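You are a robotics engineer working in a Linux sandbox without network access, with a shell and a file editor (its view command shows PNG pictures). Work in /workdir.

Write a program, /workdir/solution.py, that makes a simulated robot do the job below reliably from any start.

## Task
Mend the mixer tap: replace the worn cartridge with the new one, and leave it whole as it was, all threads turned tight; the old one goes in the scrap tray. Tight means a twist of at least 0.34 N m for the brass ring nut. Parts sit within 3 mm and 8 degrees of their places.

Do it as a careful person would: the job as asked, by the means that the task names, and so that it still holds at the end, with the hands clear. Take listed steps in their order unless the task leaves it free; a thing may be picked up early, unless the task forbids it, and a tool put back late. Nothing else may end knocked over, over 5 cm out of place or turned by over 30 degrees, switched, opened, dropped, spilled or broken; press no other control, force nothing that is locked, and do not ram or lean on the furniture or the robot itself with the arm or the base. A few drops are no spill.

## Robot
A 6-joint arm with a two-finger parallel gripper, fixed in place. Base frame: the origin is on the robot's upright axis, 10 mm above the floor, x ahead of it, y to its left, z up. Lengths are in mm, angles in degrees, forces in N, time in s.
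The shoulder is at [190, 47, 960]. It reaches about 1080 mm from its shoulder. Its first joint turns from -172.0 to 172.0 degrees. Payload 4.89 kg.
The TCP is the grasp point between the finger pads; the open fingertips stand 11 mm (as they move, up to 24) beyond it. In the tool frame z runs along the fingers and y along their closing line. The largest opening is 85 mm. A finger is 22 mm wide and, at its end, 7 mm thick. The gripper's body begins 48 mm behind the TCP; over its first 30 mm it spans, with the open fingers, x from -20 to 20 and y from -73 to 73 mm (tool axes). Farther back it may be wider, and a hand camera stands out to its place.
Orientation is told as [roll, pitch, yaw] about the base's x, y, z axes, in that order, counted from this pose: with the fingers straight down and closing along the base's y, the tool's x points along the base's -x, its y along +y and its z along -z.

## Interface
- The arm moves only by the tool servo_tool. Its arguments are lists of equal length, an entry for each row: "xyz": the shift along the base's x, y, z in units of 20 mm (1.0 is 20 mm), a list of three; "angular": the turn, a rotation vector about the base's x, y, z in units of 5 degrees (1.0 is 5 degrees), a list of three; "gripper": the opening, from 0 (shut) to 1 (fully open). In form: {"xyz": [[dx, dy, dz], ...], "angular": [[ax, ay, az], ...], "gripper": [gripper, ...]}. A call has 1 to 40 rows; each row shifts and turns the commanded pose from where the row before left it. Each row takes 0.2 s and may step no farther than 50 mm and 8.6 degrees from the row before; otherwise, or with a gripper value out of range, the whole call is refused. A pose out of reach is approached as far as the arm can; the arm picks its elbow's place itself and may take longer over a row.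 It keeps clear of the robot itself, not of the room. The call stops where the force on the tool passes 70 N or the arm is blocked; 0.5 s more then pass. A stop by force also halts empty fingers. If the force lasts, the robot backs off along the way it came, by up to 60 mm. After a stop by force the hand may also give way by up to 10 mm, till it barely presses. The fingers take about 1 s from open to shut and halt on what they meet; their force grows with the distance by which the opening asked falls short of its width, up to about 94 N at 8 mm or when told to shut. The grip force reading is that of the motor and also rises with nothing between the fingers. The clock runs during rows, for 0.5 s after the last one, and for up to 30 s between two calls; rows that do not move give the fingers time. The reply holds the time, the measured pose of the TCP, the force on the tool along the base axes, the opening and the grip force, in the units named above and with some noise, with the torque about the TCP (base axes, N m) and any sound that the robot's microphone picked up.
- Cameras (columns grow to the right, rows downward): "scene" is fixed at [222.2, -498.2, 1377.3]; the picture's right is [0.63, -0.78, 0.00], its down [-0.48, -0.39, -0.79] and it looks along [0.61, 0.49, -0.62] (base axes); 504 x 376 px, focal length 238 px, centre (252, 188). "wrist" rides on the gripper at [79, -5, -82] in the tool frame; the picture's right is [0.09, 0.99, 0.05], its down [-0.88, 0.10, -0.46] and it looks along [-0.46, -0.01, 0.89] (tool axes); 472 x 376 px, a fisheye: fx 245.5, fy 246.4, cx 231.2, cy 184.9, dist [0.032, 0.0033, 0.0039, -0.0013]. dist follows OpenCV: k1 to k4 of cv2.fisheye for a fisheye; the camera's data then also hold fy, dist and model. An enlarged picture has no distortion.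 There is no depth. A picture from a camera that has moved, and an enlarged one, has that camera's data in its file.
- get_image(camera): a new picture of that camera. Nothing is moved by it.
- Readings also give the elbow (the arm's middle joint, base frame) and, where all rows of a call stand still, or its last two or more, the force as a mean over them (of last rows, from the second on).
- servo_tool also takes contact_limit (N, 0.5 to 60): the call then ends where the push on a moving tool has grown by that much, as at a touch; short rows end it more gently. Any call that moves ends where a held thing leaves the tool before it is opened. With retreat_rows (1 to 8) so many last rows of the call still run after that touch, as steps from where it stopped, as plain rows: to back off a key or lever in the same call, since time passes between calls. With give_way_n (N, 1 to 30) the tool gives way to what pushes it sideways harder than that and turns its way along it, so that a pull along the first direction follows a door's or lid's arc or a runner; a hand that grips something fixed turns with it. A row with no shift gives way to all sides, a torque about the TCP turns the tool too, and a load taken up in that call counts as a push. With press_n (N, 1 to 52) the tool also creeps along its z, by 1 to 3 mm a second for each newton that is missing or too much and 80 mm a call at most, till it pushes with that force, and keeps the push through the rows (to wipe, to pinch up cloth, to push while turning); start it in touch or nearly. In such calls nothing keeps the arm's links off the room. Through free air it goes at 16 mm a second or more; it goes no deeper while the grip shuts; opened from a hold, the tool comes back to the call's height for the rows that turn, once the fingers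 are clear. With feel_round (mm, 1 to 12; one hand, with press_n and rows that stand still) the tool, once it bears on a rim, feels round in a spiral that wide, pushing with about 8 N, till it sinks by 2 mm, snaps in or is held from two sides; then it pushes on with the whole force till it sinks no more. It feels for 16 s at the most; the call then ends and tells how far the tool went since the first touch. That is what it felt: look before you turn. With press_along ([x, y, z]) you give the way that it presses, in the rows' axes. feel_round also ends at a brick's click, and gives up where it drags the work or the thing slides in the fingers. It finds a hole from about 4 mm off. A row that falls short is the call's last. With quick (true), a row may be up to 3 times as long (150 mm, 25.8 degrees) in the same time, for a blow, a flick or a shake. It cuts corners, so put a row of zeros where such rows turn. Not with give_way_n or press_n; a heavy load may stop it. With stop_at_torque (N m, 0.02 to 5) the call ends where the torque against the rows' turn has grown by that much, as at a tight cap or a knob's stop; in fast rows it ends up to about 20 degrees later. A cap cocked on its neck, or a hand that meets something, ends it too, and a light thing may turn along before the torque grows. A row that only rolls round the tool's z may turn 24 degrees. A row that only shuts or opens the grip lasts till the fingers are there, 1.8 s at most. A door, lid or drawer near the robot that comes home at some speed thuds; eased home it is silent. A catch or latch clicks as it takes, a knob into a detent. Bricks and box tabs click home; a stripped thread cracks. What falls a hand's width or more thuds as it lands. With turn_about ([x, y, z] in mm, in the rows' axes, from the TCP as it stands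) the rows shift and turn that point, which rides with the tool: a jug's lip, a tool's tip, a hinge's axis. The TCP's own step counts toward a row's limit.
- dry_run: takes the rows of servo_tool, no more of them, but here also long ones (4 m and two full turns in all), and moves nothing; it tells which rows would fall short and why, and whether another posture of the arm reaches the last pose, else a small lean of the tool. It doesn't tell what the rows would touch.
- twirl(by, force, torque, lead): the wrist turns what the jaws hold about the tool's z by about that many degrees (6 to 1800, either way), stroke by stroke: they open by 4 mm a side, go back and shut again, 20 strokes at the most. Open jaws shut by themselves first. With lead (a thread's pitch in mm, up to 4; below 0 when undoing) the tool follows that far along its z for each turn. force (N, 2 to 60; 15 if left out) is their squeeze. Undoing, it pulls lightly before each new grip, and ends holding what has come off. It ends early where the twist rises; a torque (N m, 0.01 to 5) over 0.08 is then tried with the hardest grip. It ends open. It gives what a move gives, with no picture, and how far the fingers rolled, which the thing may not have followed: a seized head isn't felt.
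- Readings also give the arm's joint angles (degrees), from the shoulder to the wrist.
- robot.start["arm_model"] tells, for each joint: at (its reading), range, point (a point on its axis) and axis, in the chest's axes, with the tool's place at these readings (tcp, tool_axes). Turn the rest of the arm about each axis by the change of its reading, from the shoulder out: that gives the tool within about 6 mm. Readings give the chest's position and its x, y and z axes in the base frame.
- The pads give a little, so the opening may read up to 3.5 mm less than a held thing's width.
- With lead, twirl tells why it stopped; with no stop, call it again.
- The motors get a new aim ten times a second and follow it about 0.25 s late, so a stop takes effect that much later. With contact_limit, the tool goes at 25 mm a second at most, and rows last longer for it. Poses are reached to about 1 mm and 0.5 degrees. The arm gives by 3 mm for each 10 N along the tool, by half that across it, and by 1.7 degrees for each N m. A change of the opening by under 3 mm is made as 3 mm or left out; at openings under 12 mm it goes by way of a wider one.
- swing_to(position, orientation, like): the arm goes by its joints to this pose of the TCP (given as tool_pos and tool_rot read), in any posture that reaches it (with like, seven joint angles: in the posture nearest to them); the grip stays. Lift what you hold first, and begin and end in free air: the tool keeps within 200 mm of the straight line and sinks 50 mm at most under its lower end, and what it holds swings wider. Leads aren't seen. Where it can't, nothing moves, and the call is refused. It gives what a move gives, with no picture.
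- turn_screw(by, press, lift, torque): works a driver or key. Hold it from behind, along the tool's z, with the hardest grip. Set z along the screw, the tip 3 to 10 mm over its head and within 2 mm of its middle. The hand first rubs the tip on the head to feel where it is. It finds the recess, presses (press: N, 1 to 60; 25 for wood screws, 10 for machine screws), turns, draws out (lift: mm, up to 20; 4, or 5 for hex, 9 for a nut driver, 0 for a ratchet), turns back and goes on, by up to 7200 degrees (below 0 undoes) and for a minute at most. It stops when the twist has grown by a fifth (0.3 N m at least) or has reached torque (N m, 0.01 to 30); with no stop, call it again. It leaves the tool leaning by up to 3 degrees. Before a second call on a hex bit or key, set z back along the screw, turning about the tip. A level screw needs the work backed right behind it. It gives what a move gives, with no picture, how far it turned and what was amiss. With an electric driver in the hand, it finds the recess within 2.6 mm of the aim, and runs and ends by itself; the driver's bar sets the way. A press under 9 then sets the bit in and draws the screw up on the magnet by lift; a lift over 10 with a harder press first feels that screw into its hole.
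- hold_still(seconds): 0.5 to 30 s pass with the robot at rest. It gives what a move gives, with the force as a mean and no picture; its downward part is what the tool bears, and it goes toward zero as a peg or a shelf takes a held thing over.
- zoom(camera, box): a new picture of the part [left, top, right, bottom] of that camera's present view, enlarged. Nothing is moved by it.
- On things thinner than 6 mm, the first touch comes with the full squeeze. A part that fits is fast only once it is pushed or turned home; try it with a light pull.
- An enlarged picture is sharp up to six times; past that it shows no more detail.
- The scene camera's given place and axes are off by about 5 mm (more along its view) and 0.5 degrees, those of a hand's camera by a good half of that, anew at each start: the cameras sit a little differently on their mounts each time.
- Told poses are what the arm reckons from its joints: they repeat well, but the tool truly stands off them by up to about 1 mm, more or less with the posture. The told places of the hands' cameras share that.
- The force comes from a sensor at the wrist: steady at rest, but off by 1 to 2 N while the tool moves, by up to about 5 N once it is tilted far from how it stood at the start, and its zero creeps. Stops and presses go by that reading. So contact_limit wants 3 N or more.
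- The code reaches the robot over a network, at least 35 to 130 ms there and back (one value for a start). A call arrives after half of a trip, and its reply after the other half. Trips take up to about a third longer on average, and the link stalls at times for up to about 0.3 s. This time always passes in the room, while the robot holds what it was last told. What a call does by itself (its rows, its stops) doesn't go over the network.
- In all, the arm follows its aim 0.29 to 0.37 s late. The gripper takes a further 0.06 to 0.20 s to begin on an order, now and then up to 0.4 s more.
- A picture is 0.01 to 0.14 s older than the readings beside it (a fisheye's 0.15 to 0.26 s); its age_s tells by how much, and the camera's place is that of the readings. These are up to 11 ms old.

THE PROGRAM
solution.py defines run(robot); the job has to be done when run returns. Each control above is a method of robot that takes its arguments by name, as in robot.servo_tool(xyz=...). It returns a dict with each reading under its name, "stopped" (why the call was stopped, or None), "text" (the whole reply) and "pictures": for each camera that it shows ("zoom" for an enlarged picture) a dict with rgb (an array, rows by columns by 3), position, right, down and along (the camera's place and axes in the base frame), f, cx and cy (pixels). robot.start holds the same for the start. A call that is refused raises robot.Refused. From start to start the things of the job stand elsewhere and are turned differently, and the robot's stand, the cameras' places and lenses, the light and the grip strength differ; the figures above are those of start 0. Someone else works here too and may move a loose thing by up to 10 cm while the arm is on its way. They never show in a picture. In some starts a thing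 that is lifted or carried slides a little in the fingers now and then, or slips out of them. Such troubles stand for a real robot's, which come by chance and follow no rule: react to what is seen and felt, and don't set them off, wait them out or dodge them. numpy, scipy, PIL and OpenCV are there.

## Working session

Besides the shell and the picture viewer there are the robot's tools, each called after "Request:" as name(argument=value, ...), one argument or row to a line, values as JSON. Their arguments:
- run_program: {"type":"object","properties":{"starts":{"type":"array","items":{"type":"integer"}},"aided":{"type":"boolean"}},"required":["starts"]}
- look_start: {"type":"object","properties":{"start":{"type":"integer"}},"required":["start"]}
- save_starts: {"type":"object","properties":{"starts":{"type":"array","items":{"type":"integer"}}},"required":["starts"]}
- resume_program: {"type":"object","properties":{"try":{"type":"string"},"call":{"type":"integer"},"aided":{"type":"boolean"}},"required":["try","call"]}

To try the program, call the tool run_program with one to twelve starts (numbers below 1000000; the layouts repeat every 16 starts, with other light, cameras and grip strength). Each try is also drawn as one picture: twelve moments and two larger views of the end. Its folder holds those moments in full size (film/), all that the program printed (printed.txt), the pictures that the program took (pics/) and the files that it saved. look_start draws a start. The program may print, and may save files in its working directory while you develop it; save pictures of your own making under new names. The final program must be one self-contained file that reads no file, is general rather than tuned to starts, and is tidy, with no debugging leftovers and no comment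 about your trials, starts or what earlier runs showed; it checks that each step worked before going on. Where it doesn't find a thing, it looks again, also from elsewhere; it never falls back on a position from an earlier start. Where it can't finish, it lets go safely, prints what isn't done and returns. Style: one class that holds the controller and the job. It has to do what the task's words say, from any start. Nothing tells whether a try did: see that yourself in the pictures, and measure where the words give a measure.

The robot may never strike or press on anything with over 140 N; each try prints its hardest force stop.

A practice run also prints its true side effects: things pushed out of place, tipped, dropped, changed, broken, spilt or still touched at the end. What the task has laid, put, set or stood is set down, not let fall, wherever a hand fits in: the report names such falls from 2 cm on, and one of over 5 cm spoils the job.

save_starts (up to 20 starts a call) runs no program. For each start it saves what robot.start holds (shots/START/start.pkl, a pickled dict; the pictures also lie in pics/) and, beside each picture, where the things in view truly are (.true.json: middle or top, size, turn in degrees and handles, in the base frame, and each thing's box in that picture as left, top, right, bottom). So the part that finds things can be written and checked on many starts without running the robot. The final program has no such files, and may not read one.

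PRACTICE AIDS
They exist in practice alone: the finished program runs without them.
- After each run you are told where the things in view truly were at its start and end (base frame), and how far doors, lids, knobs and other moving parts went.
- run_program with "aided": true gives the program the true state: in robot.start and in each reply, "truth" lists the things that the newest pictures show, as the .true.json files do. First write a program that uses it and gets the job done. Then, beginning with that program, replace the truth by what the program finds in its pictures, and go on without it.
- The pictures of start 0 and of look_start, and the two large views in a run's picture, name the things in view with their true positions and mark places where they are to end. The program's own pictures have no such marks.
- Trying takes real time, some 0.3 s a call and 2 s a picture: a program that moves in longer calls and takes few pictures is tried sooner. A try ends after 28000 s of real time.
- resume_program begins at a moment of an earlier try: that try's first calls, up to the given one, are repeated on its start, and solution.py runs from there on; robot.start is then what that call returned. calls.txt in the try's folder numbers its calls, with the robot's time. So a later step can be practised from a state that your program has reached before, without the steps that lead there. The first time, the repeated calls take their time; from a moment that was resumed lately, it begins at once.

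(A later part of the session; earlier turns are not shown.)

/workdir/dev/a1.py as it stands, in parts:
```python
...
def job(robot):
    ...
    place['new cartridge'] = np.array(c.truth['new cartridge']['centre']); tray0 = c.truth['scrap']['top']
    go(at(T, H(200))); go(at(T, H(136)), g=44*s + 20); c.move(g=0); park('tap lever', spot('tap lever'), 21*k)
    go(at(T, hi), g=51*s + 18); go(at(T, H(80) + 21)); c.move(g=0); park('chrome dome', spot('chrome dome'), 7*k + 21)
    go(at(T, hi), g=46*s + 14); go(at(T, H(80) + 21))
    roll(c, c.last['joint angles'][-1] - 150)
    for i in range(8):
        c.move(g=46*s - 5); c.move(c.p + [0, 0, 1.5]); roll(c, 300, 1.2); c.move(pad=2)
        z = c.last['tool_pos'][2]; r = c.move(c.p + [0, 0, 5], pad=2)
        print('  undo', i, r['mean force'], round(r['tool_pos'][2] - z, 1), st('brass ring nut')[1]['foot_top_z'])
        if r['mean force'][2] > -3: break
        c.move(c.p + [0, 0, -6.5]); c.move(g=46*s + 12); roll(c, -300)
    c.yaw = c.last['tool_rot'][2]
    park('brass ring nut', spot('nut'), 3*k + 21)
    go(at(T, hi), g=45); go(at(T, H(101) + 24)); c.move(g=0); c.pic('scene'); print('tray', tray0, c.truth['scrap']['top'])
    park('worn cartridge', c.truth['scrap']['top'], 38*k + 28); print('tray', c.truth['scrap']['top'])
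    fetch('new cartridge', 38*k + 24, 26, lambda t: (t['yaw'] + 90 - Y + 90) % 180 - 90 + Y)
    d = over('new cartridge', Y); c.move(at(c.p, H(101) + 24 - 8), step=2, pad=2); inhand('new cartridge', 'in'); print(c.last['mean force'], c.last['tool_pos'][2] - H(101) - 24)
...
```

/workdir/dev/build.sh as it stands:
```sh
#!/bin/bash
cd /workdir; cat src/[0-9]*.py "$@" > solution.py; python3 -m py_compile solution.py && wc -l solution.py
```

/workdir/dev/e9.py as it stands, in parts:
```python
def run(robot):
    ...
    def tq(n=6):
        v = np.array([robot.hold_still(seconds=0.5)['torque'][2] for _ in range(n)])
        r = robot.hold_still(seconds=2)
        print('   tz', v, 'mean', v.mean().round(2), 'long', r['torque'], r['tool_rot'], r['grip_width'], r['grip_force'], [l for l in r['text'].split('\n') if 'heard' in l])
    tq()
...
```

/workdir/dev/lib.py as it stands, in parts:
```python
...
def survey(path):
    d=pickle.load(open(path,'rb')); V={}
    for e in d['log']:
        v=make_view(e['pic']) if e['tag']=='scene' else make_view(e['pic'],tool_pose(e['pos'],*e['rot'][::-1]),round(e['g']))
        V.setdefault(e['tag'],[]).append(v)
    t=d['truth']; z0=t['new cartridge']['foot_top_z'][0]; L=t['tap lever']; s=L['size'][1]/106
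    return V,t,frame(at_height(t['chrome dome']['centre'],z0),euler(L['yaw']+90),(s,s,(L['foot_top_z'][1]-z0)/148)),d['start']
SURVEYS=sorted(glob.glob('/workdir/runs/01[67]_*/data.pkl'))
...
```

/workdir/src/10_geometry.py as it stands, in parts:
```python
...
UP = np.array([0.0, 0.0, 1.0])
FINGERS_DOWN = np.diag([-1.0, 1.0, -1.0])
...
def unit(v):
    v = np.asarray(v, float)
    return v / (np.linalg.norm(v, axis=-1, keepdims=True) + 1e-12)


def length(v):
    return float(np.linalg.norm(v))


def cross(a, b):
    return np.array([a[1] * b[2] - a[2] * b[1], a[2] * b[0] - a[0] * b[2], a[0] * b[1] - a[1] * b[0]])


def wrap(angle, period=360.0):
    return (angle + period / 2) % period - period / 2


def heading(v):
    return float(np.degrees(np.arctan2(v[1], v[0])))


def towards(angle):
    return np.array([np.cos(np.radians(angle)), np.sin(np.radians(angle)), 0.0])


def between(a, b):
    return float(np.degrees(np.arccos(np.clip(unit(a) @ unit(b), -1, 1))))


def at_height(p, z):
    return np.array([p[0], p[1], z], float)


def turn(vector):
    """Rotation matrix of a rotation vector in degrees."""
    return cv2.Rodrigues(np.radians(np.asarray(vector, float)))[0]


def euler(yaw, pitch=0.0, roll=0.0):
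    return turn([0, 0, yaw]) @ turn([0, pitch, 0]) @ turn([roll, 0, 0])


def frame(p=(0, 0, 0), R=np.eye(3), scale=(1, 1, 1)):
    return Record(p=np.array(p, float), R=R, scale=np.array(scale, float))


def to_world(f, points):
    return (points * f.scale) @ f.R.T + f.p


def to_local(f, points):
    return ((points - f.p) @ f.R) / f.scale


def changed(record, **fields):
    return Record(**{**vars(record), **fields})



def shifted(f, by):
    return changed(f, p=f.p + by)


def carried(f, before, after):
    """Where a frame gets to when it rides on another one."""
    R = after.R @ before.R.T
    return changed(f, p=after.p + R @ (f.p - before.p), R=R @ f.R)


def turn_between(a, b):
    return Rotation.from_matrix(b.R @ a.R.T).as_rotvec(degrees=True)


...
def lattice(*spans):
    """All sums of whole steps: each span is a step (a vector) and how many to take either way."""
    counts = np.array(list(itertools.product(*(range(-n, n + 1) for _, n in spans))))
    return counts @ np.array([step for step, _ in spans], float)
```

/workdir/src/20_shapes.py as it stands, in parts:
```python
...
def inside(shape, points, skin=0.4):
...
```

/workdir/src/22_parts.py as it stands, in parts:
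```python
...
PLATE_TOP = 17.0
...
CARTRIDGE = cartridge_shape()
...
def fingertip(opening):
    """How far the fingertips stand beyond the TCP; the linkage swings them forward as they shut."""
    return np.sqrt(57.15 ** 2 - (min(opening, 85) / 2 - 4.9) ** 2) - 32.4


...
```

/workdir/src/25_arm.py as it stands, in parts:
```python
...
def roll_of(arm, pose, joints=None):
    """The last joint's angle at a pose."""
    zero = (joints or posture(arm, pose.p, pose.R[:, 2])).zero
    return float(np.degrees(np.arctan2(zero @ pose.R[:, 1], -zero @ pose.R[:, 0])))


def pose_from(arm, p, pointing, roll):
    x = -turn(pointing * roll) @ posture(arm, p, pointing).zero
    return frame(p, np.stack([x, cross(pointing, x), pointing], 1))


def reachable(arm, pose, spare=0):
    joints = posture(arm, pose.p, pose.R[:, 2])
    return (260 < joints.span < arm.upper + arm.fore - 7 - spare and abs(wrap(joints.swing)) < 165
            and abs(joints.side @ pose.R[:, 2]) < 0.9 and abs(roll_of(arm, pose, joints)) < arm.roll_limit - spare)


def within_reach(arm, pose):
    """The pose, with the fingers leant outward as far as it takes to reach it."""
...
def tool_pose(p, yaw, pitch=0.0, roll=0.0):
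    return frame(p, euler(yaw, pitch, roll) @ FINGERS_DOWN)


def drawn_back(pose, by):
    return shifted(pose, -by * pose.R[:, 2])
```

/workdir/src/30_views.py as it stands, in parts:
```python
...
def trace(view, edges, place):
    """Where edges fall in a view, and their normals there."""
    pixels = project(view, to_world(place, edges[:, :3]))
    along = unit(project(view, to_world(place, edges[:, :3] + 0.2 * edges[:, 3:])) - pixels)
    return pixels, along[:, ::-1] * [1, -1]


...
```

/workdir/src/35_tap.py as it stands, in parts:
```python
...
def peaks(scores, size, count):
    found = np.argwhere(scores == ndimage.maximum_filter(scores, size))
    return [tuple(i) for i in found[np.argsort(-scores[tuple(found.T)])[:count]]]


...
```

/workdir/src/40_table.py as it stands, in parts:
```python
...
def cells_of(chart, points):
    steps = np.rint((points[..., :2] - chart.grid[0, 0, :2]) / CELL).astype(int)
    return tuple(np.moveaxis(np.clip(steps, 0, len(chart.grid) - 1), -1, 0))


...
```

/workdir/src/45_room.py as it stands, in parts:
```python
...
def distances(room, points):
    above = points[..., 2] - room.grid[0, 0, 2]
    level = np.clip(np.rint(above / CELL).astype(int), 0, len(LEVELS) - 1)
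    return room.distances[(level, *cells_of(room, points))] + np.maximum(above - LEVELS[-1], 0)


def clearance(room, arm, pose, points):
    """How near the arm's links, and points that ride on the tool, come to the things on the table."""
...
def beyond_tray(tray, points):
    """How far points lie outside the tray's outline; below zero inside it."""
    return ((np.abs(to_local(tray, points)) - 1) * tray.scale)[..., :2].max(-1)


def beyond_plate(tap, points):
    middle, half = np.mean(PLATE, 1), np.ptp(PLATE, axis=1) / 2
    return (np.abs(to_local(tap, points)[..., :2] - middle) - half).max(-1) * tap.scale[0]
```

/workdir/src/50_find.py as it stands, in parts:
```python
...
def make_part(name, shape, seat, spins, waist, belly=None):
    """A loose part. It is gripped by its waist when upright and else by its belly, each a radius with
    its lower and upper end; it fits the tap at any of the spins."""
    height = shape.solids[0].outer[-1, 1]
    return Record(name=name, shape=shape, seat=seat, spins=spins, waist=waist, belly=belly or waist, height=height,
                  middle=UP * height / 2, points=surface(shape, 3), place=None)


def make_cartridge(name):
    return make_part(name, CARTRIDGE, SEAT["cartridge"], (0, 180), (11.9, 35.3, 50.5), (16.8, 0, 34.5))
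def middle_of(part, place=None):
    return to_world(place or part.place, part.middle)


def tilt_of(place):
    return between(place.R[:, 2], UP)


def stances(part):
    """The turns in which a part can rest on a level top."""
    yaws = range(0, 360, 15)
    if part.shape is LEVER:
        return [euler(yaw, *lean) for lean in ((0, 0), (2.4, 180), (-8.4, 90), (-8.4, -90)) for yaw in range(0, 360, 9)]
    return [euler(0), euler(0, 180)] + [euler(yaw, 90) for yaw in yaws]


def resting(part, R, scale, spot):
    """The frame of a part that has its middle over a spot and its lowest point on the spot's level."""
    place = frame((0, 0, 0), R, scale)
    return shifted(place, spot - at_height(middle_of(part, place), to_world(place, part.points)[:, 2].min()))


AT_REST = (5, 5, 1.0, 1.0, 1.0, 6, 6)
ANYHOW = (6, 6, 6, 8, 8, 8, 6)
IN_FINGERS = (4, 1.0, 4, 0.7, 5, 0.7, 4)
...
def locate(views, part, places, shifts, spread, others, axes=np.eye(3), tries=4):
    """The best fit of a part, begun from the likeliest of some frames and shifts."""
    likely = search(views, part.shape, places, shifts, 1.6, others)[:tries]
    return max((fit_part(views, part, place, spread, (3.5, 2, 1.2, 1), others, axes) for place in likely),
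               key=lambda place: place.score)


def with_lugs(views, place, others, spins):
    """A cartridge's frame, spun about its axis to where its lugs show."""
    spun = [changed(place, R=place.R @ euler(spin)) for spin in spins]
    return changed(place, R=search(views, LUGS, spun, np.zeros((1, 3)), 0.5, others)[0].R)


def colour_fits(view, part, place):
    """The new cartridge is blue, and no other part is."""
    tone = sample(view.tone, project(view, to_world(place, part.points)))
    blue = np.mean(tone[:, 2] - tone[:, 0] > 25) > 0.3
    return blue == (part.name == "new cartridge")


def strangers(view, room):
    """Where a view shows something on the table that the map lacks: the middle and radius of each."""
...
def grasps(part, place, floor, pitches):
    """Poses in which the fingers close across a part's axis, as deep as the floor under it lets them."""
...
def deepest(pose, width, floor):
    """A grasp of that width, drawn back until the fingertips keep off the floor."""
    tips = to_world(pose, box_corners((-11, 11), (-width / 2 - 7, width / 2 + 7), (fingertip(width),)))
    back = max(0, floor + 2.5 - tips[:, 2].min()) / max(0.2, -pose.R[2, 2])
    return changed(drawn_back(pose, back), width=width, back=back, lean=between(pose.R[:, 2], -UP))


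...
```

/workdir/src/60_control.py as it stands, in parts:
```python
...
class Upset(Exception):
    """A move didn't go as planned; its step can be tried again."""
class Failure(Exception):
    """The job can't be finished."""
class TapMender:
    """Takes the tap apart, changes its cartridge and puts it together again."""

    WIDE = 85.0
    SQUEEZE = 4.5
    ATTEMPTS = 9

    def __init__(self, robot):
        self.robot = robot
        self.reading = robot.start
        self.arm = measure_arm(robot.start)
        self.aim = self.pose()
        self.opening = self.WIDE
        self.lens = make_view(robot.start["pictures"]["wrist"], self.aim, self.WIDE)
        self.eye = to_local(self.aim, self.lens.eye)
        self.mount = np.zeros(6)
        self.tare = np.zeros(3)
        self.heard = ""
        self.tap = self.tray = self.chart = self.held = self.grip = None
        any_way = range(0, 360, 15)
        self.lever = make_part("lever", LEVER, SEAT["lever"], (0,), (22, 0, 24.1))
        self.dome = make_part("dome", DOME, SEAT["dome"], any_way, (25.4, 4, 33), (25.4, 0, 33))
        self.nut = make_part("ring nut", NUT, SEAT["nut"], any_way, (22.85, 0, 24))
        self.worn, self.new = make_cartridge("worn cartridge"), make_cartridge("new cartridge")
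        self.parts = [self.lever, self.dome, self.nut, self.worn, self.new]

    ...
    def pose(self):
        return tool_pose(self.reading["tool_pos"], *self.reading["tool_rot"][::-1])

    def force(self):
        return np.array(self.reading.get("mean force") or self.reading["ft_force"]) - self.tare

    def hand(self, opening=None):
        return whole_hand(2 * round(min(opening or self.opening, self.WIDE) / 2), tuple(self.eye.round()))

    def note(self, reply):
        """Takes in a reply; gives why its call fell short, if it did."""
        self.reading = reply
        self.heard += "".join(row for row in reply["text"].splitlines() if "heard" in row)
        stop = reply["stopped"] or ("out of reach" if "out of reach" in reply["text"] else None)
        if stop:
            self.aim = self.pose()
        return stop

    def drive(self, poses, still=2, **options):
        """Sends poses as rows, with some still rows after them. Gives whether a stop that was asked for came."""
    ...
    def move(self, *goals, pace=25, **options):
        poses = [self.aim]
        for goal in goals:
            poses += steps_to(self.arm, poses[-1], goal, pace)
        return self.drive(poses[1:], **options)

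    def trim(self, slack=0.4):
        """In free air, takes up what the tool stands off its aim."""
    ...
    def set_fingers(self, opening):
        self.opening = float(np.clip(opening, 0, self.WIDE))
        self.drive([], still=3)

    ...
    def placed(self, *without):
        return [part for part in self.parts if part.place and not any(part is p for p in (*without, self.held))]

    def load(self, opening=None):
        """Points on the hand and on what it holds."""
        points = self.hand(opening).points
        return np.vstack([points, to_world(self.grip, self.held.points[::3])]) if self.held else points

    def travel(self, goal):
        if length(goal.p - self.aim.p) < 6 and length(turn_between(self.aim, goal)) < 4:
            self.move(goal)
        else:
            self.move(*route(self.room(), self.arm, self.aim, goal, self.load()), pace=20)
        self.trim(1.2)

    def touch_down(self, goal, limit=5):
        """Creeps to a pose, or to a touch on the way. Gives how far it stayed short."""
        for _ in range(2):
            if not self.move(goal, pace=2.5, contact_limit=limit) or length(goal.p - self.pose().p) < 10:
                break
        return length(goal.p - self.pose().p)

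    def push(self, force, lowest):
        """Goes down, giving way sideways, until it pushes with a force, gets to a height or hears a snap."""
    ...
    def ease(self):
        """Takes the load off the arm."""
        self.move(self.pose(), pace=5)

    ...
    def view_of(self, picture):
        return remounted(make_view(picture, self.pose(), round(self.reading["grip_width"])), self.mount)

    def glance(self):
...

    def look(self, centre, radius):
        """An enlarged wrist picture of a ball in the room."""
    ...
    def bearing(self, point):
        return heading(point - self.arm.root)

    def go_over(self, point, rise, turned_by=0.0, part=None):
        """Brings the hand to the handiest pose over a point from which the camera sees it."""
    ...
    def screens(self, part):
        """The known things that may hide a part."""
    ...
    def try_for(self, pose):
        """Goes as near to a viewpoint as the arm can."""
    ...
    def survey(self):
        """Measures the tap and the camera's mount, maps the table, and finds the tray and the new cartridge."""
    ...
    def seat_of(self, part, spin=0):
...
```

```bash
cd /workdir; cat > src/70_handling.py <<'EOF'

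    # Finding parts

    def level_under(self, spot):
        if beyond_plate(self.tap, spot) < 0:
            return to_world(self.tap, PLATE_TOP * UP)[2]
        return self.tap.p[2] + TRAY_FLOOR * (beyond_tray(self.tray, spot) < 0)

    def believable(self, view, part, place, share=0.55):
        taken = any(length(middle_of(other) - middle_of(part, place)) < 24 and not self.on_tap(other)
                    for other in self.placed(part))
        return place.share >= share and not taken and colour_fits(view, part, place)

    def recheck(self, part):
        """Measures a part anew from where the hand is. Gives whether it is still about where it was."""
        view = self.look(middle_of(part), 70 if part is self.lever else 45)
        place = locate([view], part, [part.place], lattice(((2, 0, 0), 4), ((0, 2, 0), 4)), AT_REST, self.screens(part))
        if not self.believable(view, part, place):
            return False
        part.place = place
        return True

    def search_round(self, views, part, spot, radius):
        """The best fit of a part that rests, any way up, near a spot."""
        shifts = lattice(((3, 0, 0), int(radius / 3)), ((0, 3, 0), int(radius / 3)))
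        places = [resting(part, R, self.tap.scale, at_height(spot, self.level_under(spot))) for R in stances(part)]
        place = locate(views, part, places, shifts, AT_REST, self.screens(part), tries=6)
        return place if place.share > 0.7 else self.search_askew(views, part, place)

    def search_askew(self, views, part, place):
        """The frame given, or one leaning on something nearby if that fits clearly better."""
        leans = lattice(((13, 0, 0), 3), ((0, 13, 0), 3))
        places = [carried(place, frame(middle_of(part, place)), frame(middle_of(part, place), turn(lean))) for lean in leans]
        shifts = lattice(((3, 0, 0), 4), ((0, 3, 0), 4), (6 * UP, 2))
        askew = locate(views, part, places, shifts, ANYHOW, self.screens(part), tries=6)
        return askew if askew.score > 1.15 * place.score else place

    def search_tap(self, views, part):
        """The best fit of a part that sits on the tap, home or not."""
        seats = [self.seat_of(part, spin) for spin in (range(0, 360, 6) if part is self.lever else (0,))]
        shifts = lattice(((3, 0, 0), 2), ((0, 3, 0), 2), (3 * UP, 6)) + 15 * UP
        place = locate(views, part, seats, shifts, ON_TAP, self.screens(part))
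        return place if place.share > 0.7 else self.search_askew(views, part, place)

    def inspect(self, part):
        """Measures a part from two sides, near where it is thought to be. Gives whether it is there."""
        views, middle = [], middle_of(part)
        for turned_by in (70, -20):
            self.go_over(middle, 80, turned_by, part)
            views.append(self.look(middle, 85 if part is self.lever else 55))
        place = self.search_tap(views, part) if self.on_tap(part) else self.search_round(views, part, middle, 24)
        if part.shape is CARTRIDGE:
            place = with_lugs(views, place, self.screens(part), range(0, 180, 2))
        part.place = place if self.believable(views[-1], part, place, 0.5) else None
        return part.place is not None

    def guesses(self, part):
        """Places where a missing part may be, as seen from here, the likeliest first."""
        found = []
        spots = strangers(self.glance(), self.room([part]))[:4] + [(self.tap.p, 70), (self.tray.p, 45)]
        for spot, radius in spots:
            view = self.look(spot + 40 * UP, radius + 50)
            places = [self.search_round([view], part, spot, min(radius, 75))]
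            if spot is self.tap.p:
                places.append(self.search_tap([view], part))
            found += [place for place in places if self.believable(view, part, place, 0.42)]
            if any(place.share > 0.7 for place in found):
                break
        return sorted(found, key=lambda place: -place.score)[:2]

    def find(self, part):
        """Finds a part: where it was last, and failing that from several places over the table."""
        self.set_fingers(self.WIDE)
        last = at_height(middle_of(part) if part.place else self.tap.p, self.tap.p[2])
        if part.place and self.inspect(part):
            return
        ways = euler(self.bearing(self.tap.p))
        stands = [(last, 190, 0), (last, 230, 120), (last, 230, -120)]
        stands += [(self.tap.p + ways @ (-40, aside, 0), 300, 0) for aside in (0, -200, 200, -380, 380)]
        for stand in stands:
            self.go_over(*stand)
            for guess in self.guesses(part):
                part.place = guess
                if self.inspect(part):
                    return
        raise Failure(f"the {part.name} wasn't found")

    # Picking up and setting down

    def pose_for(self, grip, place):
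        """The tool's pose at which a part, held so, has that frame."""
        return carried(frame(), grip, place)

    def shortfall(self, room, pose, points, rise):
        """A cost for poor clearance at a pose and above it; infinite if the arm can't be there."""
        poses = [pose, shifted(pose, rise)]
        if not all(reachable(self.arm, p, 3) for p in poses):
            return np.inf
        gap = min(clearance(room, self.arm, p, points) for p in poses)
        return np.inf if gap < 3 else max(0, 26 - gap) ** 2 / 4 + abs(roll_of(self.arm, pose)) / 20

    def side_grasps(self, part, floor):
        """Grasps by the two flat faces, for the lever on its side."""
        if part is self.lever and 55 < tilt_of(part.place) < 125:
            for yaw, pitch in itertools.product((-90, 90), (0, -15, 15)):
                pose = tool_pose(middle_of(part), heading(part.place.R[:, 2]) + yaw, pitch)
                yield deepest(pose, part.height * self.tap.scale[2], floor)

    def righted(self, grip, left):
        """The tool's turn that leaves a part, held so, that many degrees off upright."""
        axis = grip.R[:, 2]
        up = turn(unit(cross(axis, -UP)) * min(left, between(axis, -UP))) @ axis
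        return FINGERS_DOWN @ turn(unit(cross(up, -UP)) * between(up, -UP))

    def righting(self, part, grasp):
        """How a fallen part, grasped so, is best set down: a cost, the grasp and the lean left to it.

        A squat part settles from a fair lean; one that is upside down is first laid on its side.
        """
        options = [(np.inf, grasp, 0)]
        for left in (0,) if part.shape is CARTRIDGE else (0, 12, 24, 35, 90):
            grip = carried(part.place, grasp, frame())
            R = self.righted(grip, left)
            under = (to_world(grip, part.points) @ R[2]).min()
            lean = between(R[:, 2], -UP)
            if lean > 58 or middle_of(part, grip) @ R[2] - under > 42 or (left == 90 and tilt_of(part.place) < 125):
                continue
            back = max(0, under + 1.5 - (self.hand(grasp.width + 6).points @ R[2]).min()) / -R[2, 2]
            if grasp.back + back < fingertip(grasp.width) + 1:
                options.append((min(left, 45) + lean ** 2 / 60 + back, drawn_back(grasp, back), left))
        return min(options, key=lambda option: option[0])

    def choose_grasp(self, part, use):
        """The best grasp of a part. use(grasp) gives the cost of what follows, the grasp as it needs it, and a detail."""
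        on_tap = self.on_tap(part)
        floor = to_world(part.place, part.points)[:, 2].min()
        room = self.room([part], 0 if on_tap else floor - self.tap.p[2], column=not on_tap)
        options = [(np.inf,)]
        for grasp in itertools.chain(grasps(part, part.place, floor, range(-170, 181, 10)), self.side_grasps(part, floor)):
            if grasp.lean > 63 or abs(grasp.R[2, 1]) > 0.4 or grasp.back > fingertip(grasp.width) + 1:
                continue
            cost = grasp.lean ** 2 / 60 + grasp.lean + 60 * abs(grasp.R[2, 1])
            if cost > min(options)[0] or inside(self.hand(grasp.width + 12), to_local(grasp, to_world(part.place, part.points[::4]))).any():
                continue
            further, grasp, detail = use(grasp)
            for spare, narrow in ((16, 0), (9, 25)):
                tight = self.shortfall(room, grasp, self.hand(grasp.width + spare).points, -45 * grasp.R[:, 2])
                options.append((cost + further + narrow + tight, len(options), grasp, spare, detail))
        if min(options)[0] == np.inf:
            raise Upset(f"there is no room to grasp the {part.name}")
        return min(options)[2:]

    def reach_for(self, part, use):
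        """Brings the open fingers round a part, looking once more just before. Gives the grasp's width and detail."""
        grasp, spare, detail = self.choose_grasp(part, use)
        self.opening = min(self.WIDE, grasp.width + spare)
        approach = fingertip(self.opening) + 10 - to_local(grasp, to_world(part.place, part.points))[:, 2].min()
        self.travel(within_reach(self.arm, drawn_back(grasp, min(approach, 62))))
        before = middle_of(part)
        if not self.recheck(part):
            raise Upset(f"the {part.name} has been moved")
        if not self.on_tap(part):
            grasp = shifted(grasp, at_height(middle_of(part) - before, 0))
            self.move(shifted(self.aim, at_height(middle_of(part) - before, 0)))
        if self.touch_down(grasp, 6) > 5:
            raise Upset(f"the fingers met something at the {part.name}")
        return grasp.width, detail

    def take_hold(self, part, width):
        self.set_fingers(width - self.SQUEEZE)
        self.held, self.grip = part, carried(part.place, self.pose(), frame())

    def pick_up(self, part, use=lambda grasp: (0, grasp, 0)):
        """Lifts a part from the table, or draws it off the tap. Gives the detail that use chose."""
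        on_tap = self.on_tap(part)
        width, detail = self.reach_for(part, use)
        self.take_hold(part, width)
        if on_tap:
            self.draw_off(part, width)
        else:
            self.move(within_reach(self.arm, shifted(self.aim, 14 * UP)), pace=5)
        self.check_grip()
        return detail

    def draw_off(self, part, width):
        clear = to_world(self.tap, (self.worn.seat + self.worn.height) * UP)[2] + 8 - part.place.p[2]
        start = self.aim
        self.set_fingers(0 if part in (self.lever, self.dome) else self.opening)
        self.move(shifted(start, 28 * UP), pace=4)
        self.opening = width - self.SQUEEZE
        self.move(shifted(start, (36 if part.shape is CARTRIDGE else max(clear, 30)) * UP), pace=8)

    def check_grip(self):
        """Measures how the held part sits in the fingers. Gives how far it has shifted since the last time."""
        part, tool = self.held, self.pose()
        part.place = carried(self.grip, frame(), tool)
        view, others = self.look(middle_of(part), 60), self.screens(part)
        x, y, z = tool.R.T
        place = locate([view], part, [part.place], lattice((2 * x, 2), (2 * y, 1), (2 * z, 2)), IN_FINGERS, others, tool.R)
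        if place.share < 0.7:
            middle = frame(middle_of(part))
            places = [carried(changed(part.place, R=part.place.R @ euler(spin)), middle, changed(middle, R=turn(y * pitch)))
                      for pitch in range(-63, 64, 7) for spin in (range(-16, 17, 8) if part is self.lever else (0,))]
            slid = locate([view], part, places, lattice((2.5 * x, 9), (2.5 * z, 9)) + 12 * z, IN_FINGERS, others, tool.R, 6)
            place = slid if slid.score > 1.08 * place.score else place
        if place.share < 0.4:
            raise Upset(f"the {part.name} isn't seen in the fingers")
        shift = np.linalg.norm(to_world(place, part.points) - to_world(part.place, part.points), axis=1).max()
        part.place, self.grip = place, carried(place, tool, frame())
        return shift

    def carry(self, plan):
        """Takes the held part to a pose over its goal, planning anew if it slides on the way. Gives the goal.

        plan() gives the tool's pose at the goal and how high over it to stop.
        """
        for _ in range(4):
            goal, rise = plan()
            self.travel(shifted(goal, rise * UP))
            wanted = carried(self.grip, frame(), goal)
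            if self.check_grip() < 3:
                goal = self.pose_for(self.grip, wanted)
                self.move(shifted(goal, rise * UP))
                self.trim()
                return goal
        raise Upset(f"the {self.held.name} keeps sliding in the fingers")

    def free_spots(self, room):
        """Open places on the table for putting a part aside, the handiest first."""
        grid = room.grid
        away, out = np.linalg.norm(grid - self.tap.p, axis=2), np.linalg.norm((grid - self.arm.root)[..., :2], axis=2)
        cost = (away + 0.5 * np.linalg.norm(grid - self.aim.p, axis=2) + 6 * np.maximum(0, 80 - room.distances[0])
                + 6 * np.maximum(0, 95 - room.inset) + 3 * np.maximum(0, abs(out - 680) - 130))
        return [grid[cell] for cell in peaks(-cost, 7, 12) if room.distances[0][cell] > 40 and room.inset[cell] > 45]

    def plan_rest(self, left, in_tray):
        """The tool's pose that rests the held part in the tray or on an open place of the table."""
        part, room, points = self.held, self.room(floor=TRAY_FLOOR), self.load(self.opening + 16)
        spots = [at_height(self.tray.p, self.tap.p[2] + TRAY_FLOOR)] if in_tray else self.free_spots(room)
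        options = [(np.inf,)]
        for (rank, spot), yaw in itertools.product(enumerate(spots), range(0, 360, 15)):
            place = resting(part, euler(yaw) @ self.righted(self.grip, left) @ self.grip.R, self.tap.scale, spot)
            pose = self.pose_for(self.grip, place)
            pose = shifted(pose, max(0, spot[2] - to_world(pose, points)[:, 2].min()) * UP)
            if in_tray or room.inset[cells_of(room, to_world(place, part.points))].min() > 12:
                cost = 8 * rank + self.shortfall(room, pose, points, 50 * UP) + length(turn_between(self.aim, pose)) / 10
                options.append((cost, len(options), pose))
        if min(options)[0] == np.inf:
            raise Upset(f"there is no room to set the {part.name} down")
        return min(options)[2], 40 if in_tray else 16

    def set_down(self, left=0, in_tray=False):
        goal = self.carry(lambda: self.plan_rest(left, in_tray))
        short = self.touch_down(shifted(goal, -9 * UP), 4)
        if not 1.5 < short < 24:
            self.move(shifted(self.aim, 20 * UP), pace=8)
            raise Upset(f"the {self.held.name} didn't come to rest where it should")
        self.let_go()

    def let_go(self):
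        """Opens the fingers and draws them back past the part."""
        part, width = self.held, self.reading["grip_width"]
        part.place, self.held = carried(self.grip, frame(), self.pose()), None
        self.set_fingers(width + 7)
        self.set_fingers(width + 15)
        back = fingertip(self.opening) + 8 - to_world(self.grip, part.points)[:, 2].min()
        self.move(within_reach(self.arm, drawn_back(self.aim, min(back, 60))), pace=8)
EOF
cat > src/80_job.py <<'EOF'

    # Work at the tap

    def seating(self, part, grip, room, points):
        """The cost and pose of the best way to hold a part, gripped so, in its seat."""
        poses = [self.pose_for(grip, self.seat_of(part, spin)) for spin in part.spins]
        costs = [self.shortfall(room, pose, points, 70 * UP) for pose in poses]
        return min(costs), poses[int(np.argmin(costs))]

    def offer(self, part):
        """Puts an upright part on the tap and pushes it as far as it readily goes."""
        room = self.room([part], column=False)

        def use(grasp):
            grip = carried(part.place, grasp, frame())
            return self.seating(part, grip, room, self.hand(grasp.width + 16).points)[0], grasp, None

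        def plan(rise):
            cost, pose = self.seating(part, self.grip, room, self.hand(self.opening + 18).points)
            if cost == np.inf:
                raise Upset(f"the {part.name} sits too badly in the fingers")
            return pose, rise

        self.pick_up(part, use)
        tall = part in (self.nut, self.dome)
        goal = self.carry(lambda: plan((74 if tall else 36) * self.tap.scale[2]))
        if tall:
            wanted = carried(self.grip, frame(), goal)
            self.touch_down(shifted(goal, 46 * self.tap.scale[2] * UP))
            self.check_grip()
            goal = self.pose_for(self.grip, wanted)
            self.move(shifted(goal, 46 * self.tap.scale[2] * UP), pace=5)
            self.trim()
        self.zero_force()
        self.push(10 if part is self.nut else 20, goal.p[2] - 3)
        if part is self.new:
            self.find_slots(goal.p[2])
        elif part is not self.nut and self.pose().p[2] < goal.p[2] + 5:
            self.push(55, goal.p[2] - 3)
        self.ease()
        self.let_go()

    def zero_force(self):
        self.drive([], still=3)
        self.tare, self.heard = self.tare + self.force(), ""

    def find_slots(self, home):
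        """Rocks the new cartridge under a light push until its lugs drop into their slots."""
        spun = 0
        for spin in (4, -4, 9, -9, 16, -16):
            if not 2 < self.pose().p[2] - home < 9:
                break
            self.move(carried(self.aim, self.tap, changed(self.tap, R=euler(spin - spun) @ self.tap.R)), pace=2)
            spun = spin
            self.push(20, home - 3)

    def stroke(self, grasp):
        """The ends of the widest turn that the hand has room for at a grasp on the tap."""
        room, rolls = self.room([self.nut], column=False), np.arange(-155, 156, 10)
        poses = [pose_from(self.arm, grasp.p, -UP, roll) for roll in rolls]
        gaps = np.array([clearance(room, self.arm, pose, self.hand(grasp.width + 12).points) for pose in poses])
        for margin in (18, 12, 6):
            labels, count = ndimage.label(gaps >= margin)
            run = rolls[labels == 1 + np.bincount(labels, minlength=2)[1:].argmax()]
            if len(run) > 5:
                return run[0], run[-1]
        raise Failure("there is no room to turn the ring nut")

    def roll_to(self, roll, rise=0.0, pace=20, **options):
        """Turns the hand about its own axis to an angle of the last joint."""
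        start, angle = self.aim, roll - roll_of(self.arm, self.aim)
        shares = np.linspace(0, 1, int(abs(angle) / pace) + 2)[1:]
        return self.drive([frame(start.p + t * rise * UP, start.R @ euler(t * angle)) for t in shares], **options)

    def reach_nut(self, end):
        """Brings the open fingers round the ring nut at one end (0 or 1) of their stroke. Gives its width and the stroke."""
        place = changed(self.seat_of(self.nut), p=at_height(self.tap.p, self.nut.place.p[2]))
        grasp = next(grasps(self.nut, place, place.p[2], (0,)))
        ends = self.stroke(grasp)
        pose = pose_from(self.arm, grasp.p, -UP, ends[end])
        self.opening = grasp.width + 12
        self.travel(shifted(pose, 45 * UP))
        self.trim()
        self.zero_force()
        if self.touch_down(pose, 6) > 4:
            raise Upset("the fingers met something at the ring nut")
        return grasp.width, ends

    def unscrew(self):
        """Undoes the ring nut stroke by stroke, with a light pull after each, and lifts it off."""
        width, (left, right) = self.reach_nut(1)
        gain = self.THREAD * (right - left) / 360
        for _ in range(int(2900 / (right - left))):
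            self.set_fingers(width - 5)
            self.move(shifted(self.aim, 1.5 * UP), still=0)
            self.roll_to(left, gain)
            self.nut.place = shifted(self.nut.place, gain * UP)
            self.move(shifted(self.aim, 5 * UP))
            if self.force()[2] > -3.5:
                self.nut.place = shifted(self.nut.place, 6 * UP)
                self.take_hold(self.nut, width)
                self.draw_off(self.nut, width)
                self.check_grip()
                return
            self.move(shifted(self.aim, -6.5 * UP), still=0)
            self.set_fingers(width + 12)
            self.roll_to(right, still=0)
        raise Upset("the ring nut doesn't come off")

    def screw_on(self):
        """Runs the ring nut down its thread and tightens it. Gives whether the torque was reached."""
        width, (left, right) = self.reach_nut(0)
        gain = self.THREAD * (right - left) / 360
        for _ in range(int(2900 / (right - left))):
            self.set_fingers(width - 4)
            self.move(shifted(self.aim, -1.5 * UP), still=0)
            snug = self.roll_to(right, -gain, pace=8, stop_at_torque=0.2)
            self.set_fingers(width + 12)
            self.roll_to((left + right) / 2 - 20 if snug else left, 0 if snug else 1.5)
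            if snug:
                self.note(self.robot.twirl(by=40, force=40, torque=self.TIGHT, lead=self.THREAD))
                tight, self.aim = "torque asked for" in self.reading["text"], self.pose()
                self.set_fingers(width + 12)
                if tight:
                    self.move(drawn_back(self.aim, 45), pace=10)
                    return True
        self.move(drawn_back(self.aim, 45), pace=10)
        return False

    def press_on(self, part):
        """Presses the dome or the lever down with the fingertips."""
        self.set_fingers(0 if part is self.lever else 28 * self.tap.scale[0])
        top = at_height(self.tap.p, to_world(part.place, part.height * UP)[2] + fingertip(self.opening))
        room = self.room([part], column=False)
        poses = [tool_pose(top, yaw) for yaw in range(0, 360, 15)]
        pose = min(poses, key=lambda p: self.shortfall(room, p, self.hand().points, 30 * UP))
        self.travel(shifted(pose, 32 * UP))
        self.zero_force()
        self.touch_down(pose)
        self.push(57, pose.p[2] - 10)
        self.move(shifted(pose, 32 * UP), pace=8)

    # The steps

    def recover(self):
        """After an upset: lets things settle, sets down what is still held, and backs the hand off."""
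        self.note(self.robot.hold_still(seconds=1.5))
        if self.held:
            try:
                self.check_grip()
                self.move(within_reach(self.arm, shifted(self.aim, 30 * UP)), pace=6)
                self.set_down(left=20)
                return
            except Upset:
                self.held = None
                self.set_fingers(self.reading["grip_width"] + 12)
        self.try_for(drawn_back(self.aim, 35))

    def persist(self, step, *arguments):
        """Repeats a step until it reports that it is done."""
        for _ in range(self.ATTEMPTS):
            try:
                if step(*arguments):
                    return
            except Upset as upset:
                print(f"Trying again: {upset}")
                self.recover()
        raise Failure("it didn't work in several attempts")

    def stands_free(self, part):
        return tilt_of(part.place) < 8 and part.place.p[2] < self.tap.p[2] + 8 and beyond_tray(self.tray, part.place.p) > 0

    def stand_up(self, part):
        self.set_down(self.pick_up(part, lambda grasp: self.righting(part, grasp)))

    def take_off(self, part):
        """One attempt at getting the lever, dome or ring nut to stand on the table."""
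        self.find(part)
        if self.stands_free(part):
            return True
        if not self.on_tap(part) or tilt_of(part.place) > 25:
            self.stand_up(part)
            return False
        if part is self.nut and part.place.p[2] < self.seat_of(part).p[2] + 9:
            self.unscrew()
        else:
            self.pick_up(part)
        self.set_down()
        return False

    def scrap(self):
        """One attempt at getting the worn cartridge into the tray."""
        self.find(self.worn)
        points = to_world(self.worn.place, self.worn.points)
        if beyond_tray(self.tray, points).max() < 0 and points[:, 2].min() < self.tap.p[2] + 10:
            return True
        self.pick_up(self.worn)
        self.set_down(0 if tilt_of(self.worn.place) < 45 else 90, in_tray=True)
        return False

    def proud(self, part):
        """How high a part stands over its seat; infinite if it isn't squarely on the tap."""
        seat = self.seat_of(part)
        askew = min(abs(wrap(heading(part.place.R[:, 0]) - heading(seat.R[:, 0]) - spin)) for spin in part.spins)
        if not self.on_tap(part) or tilt_of(part.place) > 8 or (part is self.lever and askew > 4):
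            return np.inf
        return part.place.p[2] - seat.p[2]

    def put_on(self, part):
        """One attempt at getting a part home on the tap."""
        self.find(part)
        proud = self.proud(part)
        if proud < 2 and (part is self.new or part.fast):
            return True
        if proud < 8 and part is self.nut and not part.fast:
            part.fast = self.screw_on()
        elif proud < 8 and part in (self.dome, self.lever):
            self.press_on(part)
            part.fast = True
        elif part is self.nut and part.fast:
            part.fast = False
            self.unscrew()
            self.set_down()
        elif tilt_of(part.place) > 25:
            self.stand_up(part)
        else:
            self.offer(part)
            part.fast = "snap" in self.heard
        return False

    def mend(self):
        steps = [(f"taking off the {part.name}", self.take_off, part) for part in (self.lever, self.dome, self.nut)]
        steps.append(("scrapping the worn cartridge", self.scrap))
        steps += [(f"fitting the {part.name}", self.put_on, part) for part in (self.new, self.nut, self.dome, self.lever)]
        try:
            self.survey()
            while steps:
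                self.persist(*steps[0][1:])
                steps.pop(0)
            print("The tap is mended.")
        except (Failure, Upset, self.robot.Refused) as trouble:
            print(f"Stopped: {trouble}. Not done: {', '.join(step[0] for step in steps)}.")
            self.recover()
        self.go_over(self.tap.p - 80 * towards(self.bearing(self.tap.p)), 300)


def run(robot):
    TapMender(robot).mend()
EOF
python3 - <<'EOF'
s=open('/workdir/src/50_find.py').read()
s=s.replace("ANYHOW = ","ON_TAP = (2, 2, 5, 1.5, 1.5, 6, 6)\nANYHOW = ").replace("place=None)\n\n\ndef make_cart","place=None, fast=False)\n\n\ndef make_cart")
open('/workdir/src/50_find.py','w').write(s)
s=open('/workdir/src/60_control.py').read()
s=s.replace("    ATTEMPTS = 9\n","    ATTEMPTS = 12\n    THREAD = 1.5\n    TIGHT = 0.7\n")
open('/workdir/src/60_control.py','w').write(s)
EOF
cat > dev/trace.py <<'EOF'


# ---- dev tracing (appended by dev/build.sh dev/trace.py)
import pickle, time, traceback, zlib
np.set_printoptions(suppress=True, linewidth=220, precision=1)
NAMES = {'lever': 'tap lever', 'dome': 'chrome dome', 'ring nut': 'brass ring nut'}
def brief(x):
    if isinstance(x, Record):
        if hasattr(x, 'name'): return x.name
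        if hasattr(x, 'p'): return f"<{x.p} t{tilt_of(x):.0f} y{heading(x.R[:, 0]):.0f}" + (f" s{x.share:.2f}>" if hasattr(x, 'share') else '>')
        return f"v{getattr(x, 'n', '')}"
    if isinstance(x, (list, tuple)): return '[' + ' '.join(brief(a) for a in x) + ']'
    if callable(x): return 'f'
    return f'{x:.1f}' if isinstance(x, float) else str(x)
class Traced(TapMender):
    def __init__(s, robot):
        s.f = open('log.txt', 'w'); s.depth = 0; s.truth = {}; s.views = []; s.events = []; s.calls = 0; s.t0 = time.time(); s.fresh = set()
        class Spy:
            start, Refused = robot.start, robot.Refused
            def __getattr__(_, name):
                def call(**kw):
                    s.calls += 1; rep = getattr(robot, name)(**kw)
                    if 'pictures' in rep and rep['pictures']:
                        s.fresh = {t['name'] for t in rep.get('truth') or []}
                        for t in rep.get('truth') or []: s.truth[t['name']] = t
                    return rep
                return call
        super().__init__(Spy())
    def log(s, *a): print(f"{s.calls:4d} {' '*s.depth}", *a, file=s.f, flush=True)
    def view_of(s, picture):
        v = super().view_of(picture); v.n = len(s.views)
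        s.views.append(dict({k: x for k, x in vars(v).items() if k not in ('tone', 'cache', 'rgb')}, jpg=cv2.imencode('.jpg', v.rgb, [1, 96, cv2.IMWRITE_JPEG_SAMPLING_FACTOR, cv2.IMWRITE_JPEG_SAMPLING_FACTOR_444])[1], call=s.calls, truth={k: s.truth[k] for k in s.fresh}))
        return v
    def note(s, rep):
        aim = s.aim; stop = super().note(rep); F = s.force()
        extra = [l[:130] for l in rep['text'].split('\n') if 'heard' in l or 'out of reach' in l]
        if stop or extra or length(F) > 3.5: s.log('.', np.array(rep['tool_pos']), 'off', rep['tool_pos'] - aim.p, 'F', F, 'T', rep['torque'], 'g', rep['grip_width'], rep['grip_force'], (stop or '')[:70], *extra)
        return stop
    def err(s, part):
        n = NAMES.get(part.name, part.name); t = s.truth.get(n)
        if not t or not part.place: return f"truth {t and t['centre']} {t and t['tilt']}"
        c = to_world(part.place, (part.points.min(0) + part.points.max(0))/2)
        return f"{'ERR' if n in s.fresh else 'old'} {c - t['centre']} tilt {tilt_of(part.place):.0f}/{t['tilt']} yaw {wrap(heading(part.place.R[:, 0]) - t['yaw'] - 90, 360/len(part.spins)):.0f}"
    def dump(s):
        pickle.dump(dict(views=s.views, events=s.events, tap=s.tap, tray=s.tray, chart=s.chart and changed(s.chart, grid=None), mount=s.mount, truth=s.truth, start={k: v for k, v in s.robot.start.items() if k != 'pictures'}), open('trace.pkl', 'wb'))
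def spy(name, quiet=False):
    def method(s, *a, **kw):
        if not quiet: s.log(name, *[brief(x) for x in a], *[f'{k}={brief(v)}' for k, v in kw.items()])
        s.depth += 1; n0 = len(s.views); part = s.held if name == 'check_grip' else a[0] if name in ('recheck', 'inspect') else None; before = part and part.place
        if name == 'check_grip': before = carried(s.grip, frame(), s.pose())
        r = 'raised'
        try: r = getattr(TapMender, name)(s, *a, **kw)
        except (Upset, Failure) as e: s.log('!!', name, str(e)[:90]); raise
        finally:
            s.depth -= 1
            if part:
                s.log('=', name, part.name, brief(r), brief(part.place), f'v{n0}', s.err(part))
                s.events.append(dict(kind=name, part=part.name, before=before, place=part.place, result=r, views=list(range(n0, len(s.views))), others={p.name: p.place for p in s.placed(part)}))
        if not part and r is not None: s.log('=', name, brief(r))
        if name == 'survey':
            s.log('tap', brief(s.tap), s.tap.scale*100, f'{s.tap.score:.2f}', 'mount', s.mount, s.err(s.dome), 'tray', brief(s.tray))
        return r
    setattr(Traced, name, method)
for n in 'survey find pick_up set_down offer unscrew screw_on press_on recover take_off scrap put_on stand_up find_slots guesses'.split(): spy(n)
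for n in 'find_tap recheck inspect check_grip choose_grasp stroke proud touch_down search_round search_tap'.split(): spy(n, True)
def run(robot):
    job = Traced(robot)
    try: job.mend()
    except Exception: job.log(traceback.format_exc()); print(traceback.format_exc()[-900:])
    job.dump(); print('calls', job.calls, 'pics', len(job.views), 'real', int(time.time() - job.t0))
EOF
dev/build.sh dev/trace.py
```

```text
1836 solution.py
```

Request:
run_program(
  starts=[0,2],
  aided=true,
)

```text
start 0: the program ran to its end; ended at 798 s after 394 calls; force stops 0; side effects: none; picture: runs/018_start0/film.png
truly, at the start (base frame, mm): new cartridge middle [933.0, -264.0, 788.0], turned -32.0 degrees; chrome dome middle [888.0, -180.0, 844.0], turned -86.0 degrees; tap lever middle [857.0, -182.0, 883.0], turned -86.0 degrees; scrap top [815.0, 5.0, 756.0], turned -78.0 degrees
truly, at the end (base frame, mm): chrome dome middle [888.0, -180.0, 844.0], turned -36.0 degrees; tap lever middle [857.0, -182.0, 883.0], turned -86.0 degrees; worn cartridge middle [817.0, 9.0, 792.0], turned -74.0 degrees; scrap top [815.0, 5.0, 756.0], turned -78.0 degrees; scrap tray middle [815.0, 5.0, 766.0], turned -78.0 degrees; toilet brush middle [1041.0, -400.0, 936.0], turned -125.0 degrees; leaflet middle [1138.0, -80.0, 870.0], turned -93.0 degrees
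Trying again: the dome has been moved
The tap is mended.
calls 394 pics 83 real 762

start 2: the program ran to its end; ended at 75 s after 36 calls; force stops 0; side effects: none; picture: runs/018_start2/film.png
truly, at the start (base frame, mm): new cartridge middle [848.0, -347.0, 776.0], turned -172.0 degrees; chrome dome middle [728.0, -351.0, 839.0], turned -91.0 degrees; tap lever middle [694.0, -350.0, 883.0], turned -91.0 degrees; scrap top [720.0, -43.0, 741.0], turned -82.0 degrees
truly, at the end (base frame, mm): new cartridge middle [848.0, -347.0, 776.0], turned -172.0 degrees; chrome dome middle [728.0, -351.0, 839.0], turned -91.0 degrees; tap lever middle [694.0, -350.0, 883.0], turned -91.0 degrees; scrap top [720.0, -43.0, 741.0], turned -82.0 degrees; shower hooks spares box middle [-301.0, 600.0, 1215.0], turned -11.0 degrees
Stopped: the tap wasn't found. Not done: taking off the lever, taking off the dome, taking off the ring nut, scrapping the worn cartridge, fitting the new cartridge, fitting the ring nut, fitting the dome, fitting the lever.
Traceback (most recent call last):
  File "solution.py", line 1834, in run
    try: job.mend()
         ~~~~~~~~^^
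  File "solution.py", line 1762, in mend
    self.go_over(self.tap.p - 80 * towards(self.bearing(self.tap.p)), 300)
                 ^^^^^^^^^^
AttributeError: 'NoneType' object has no attribute 'p'

calls 36 pics 18 real 61
```

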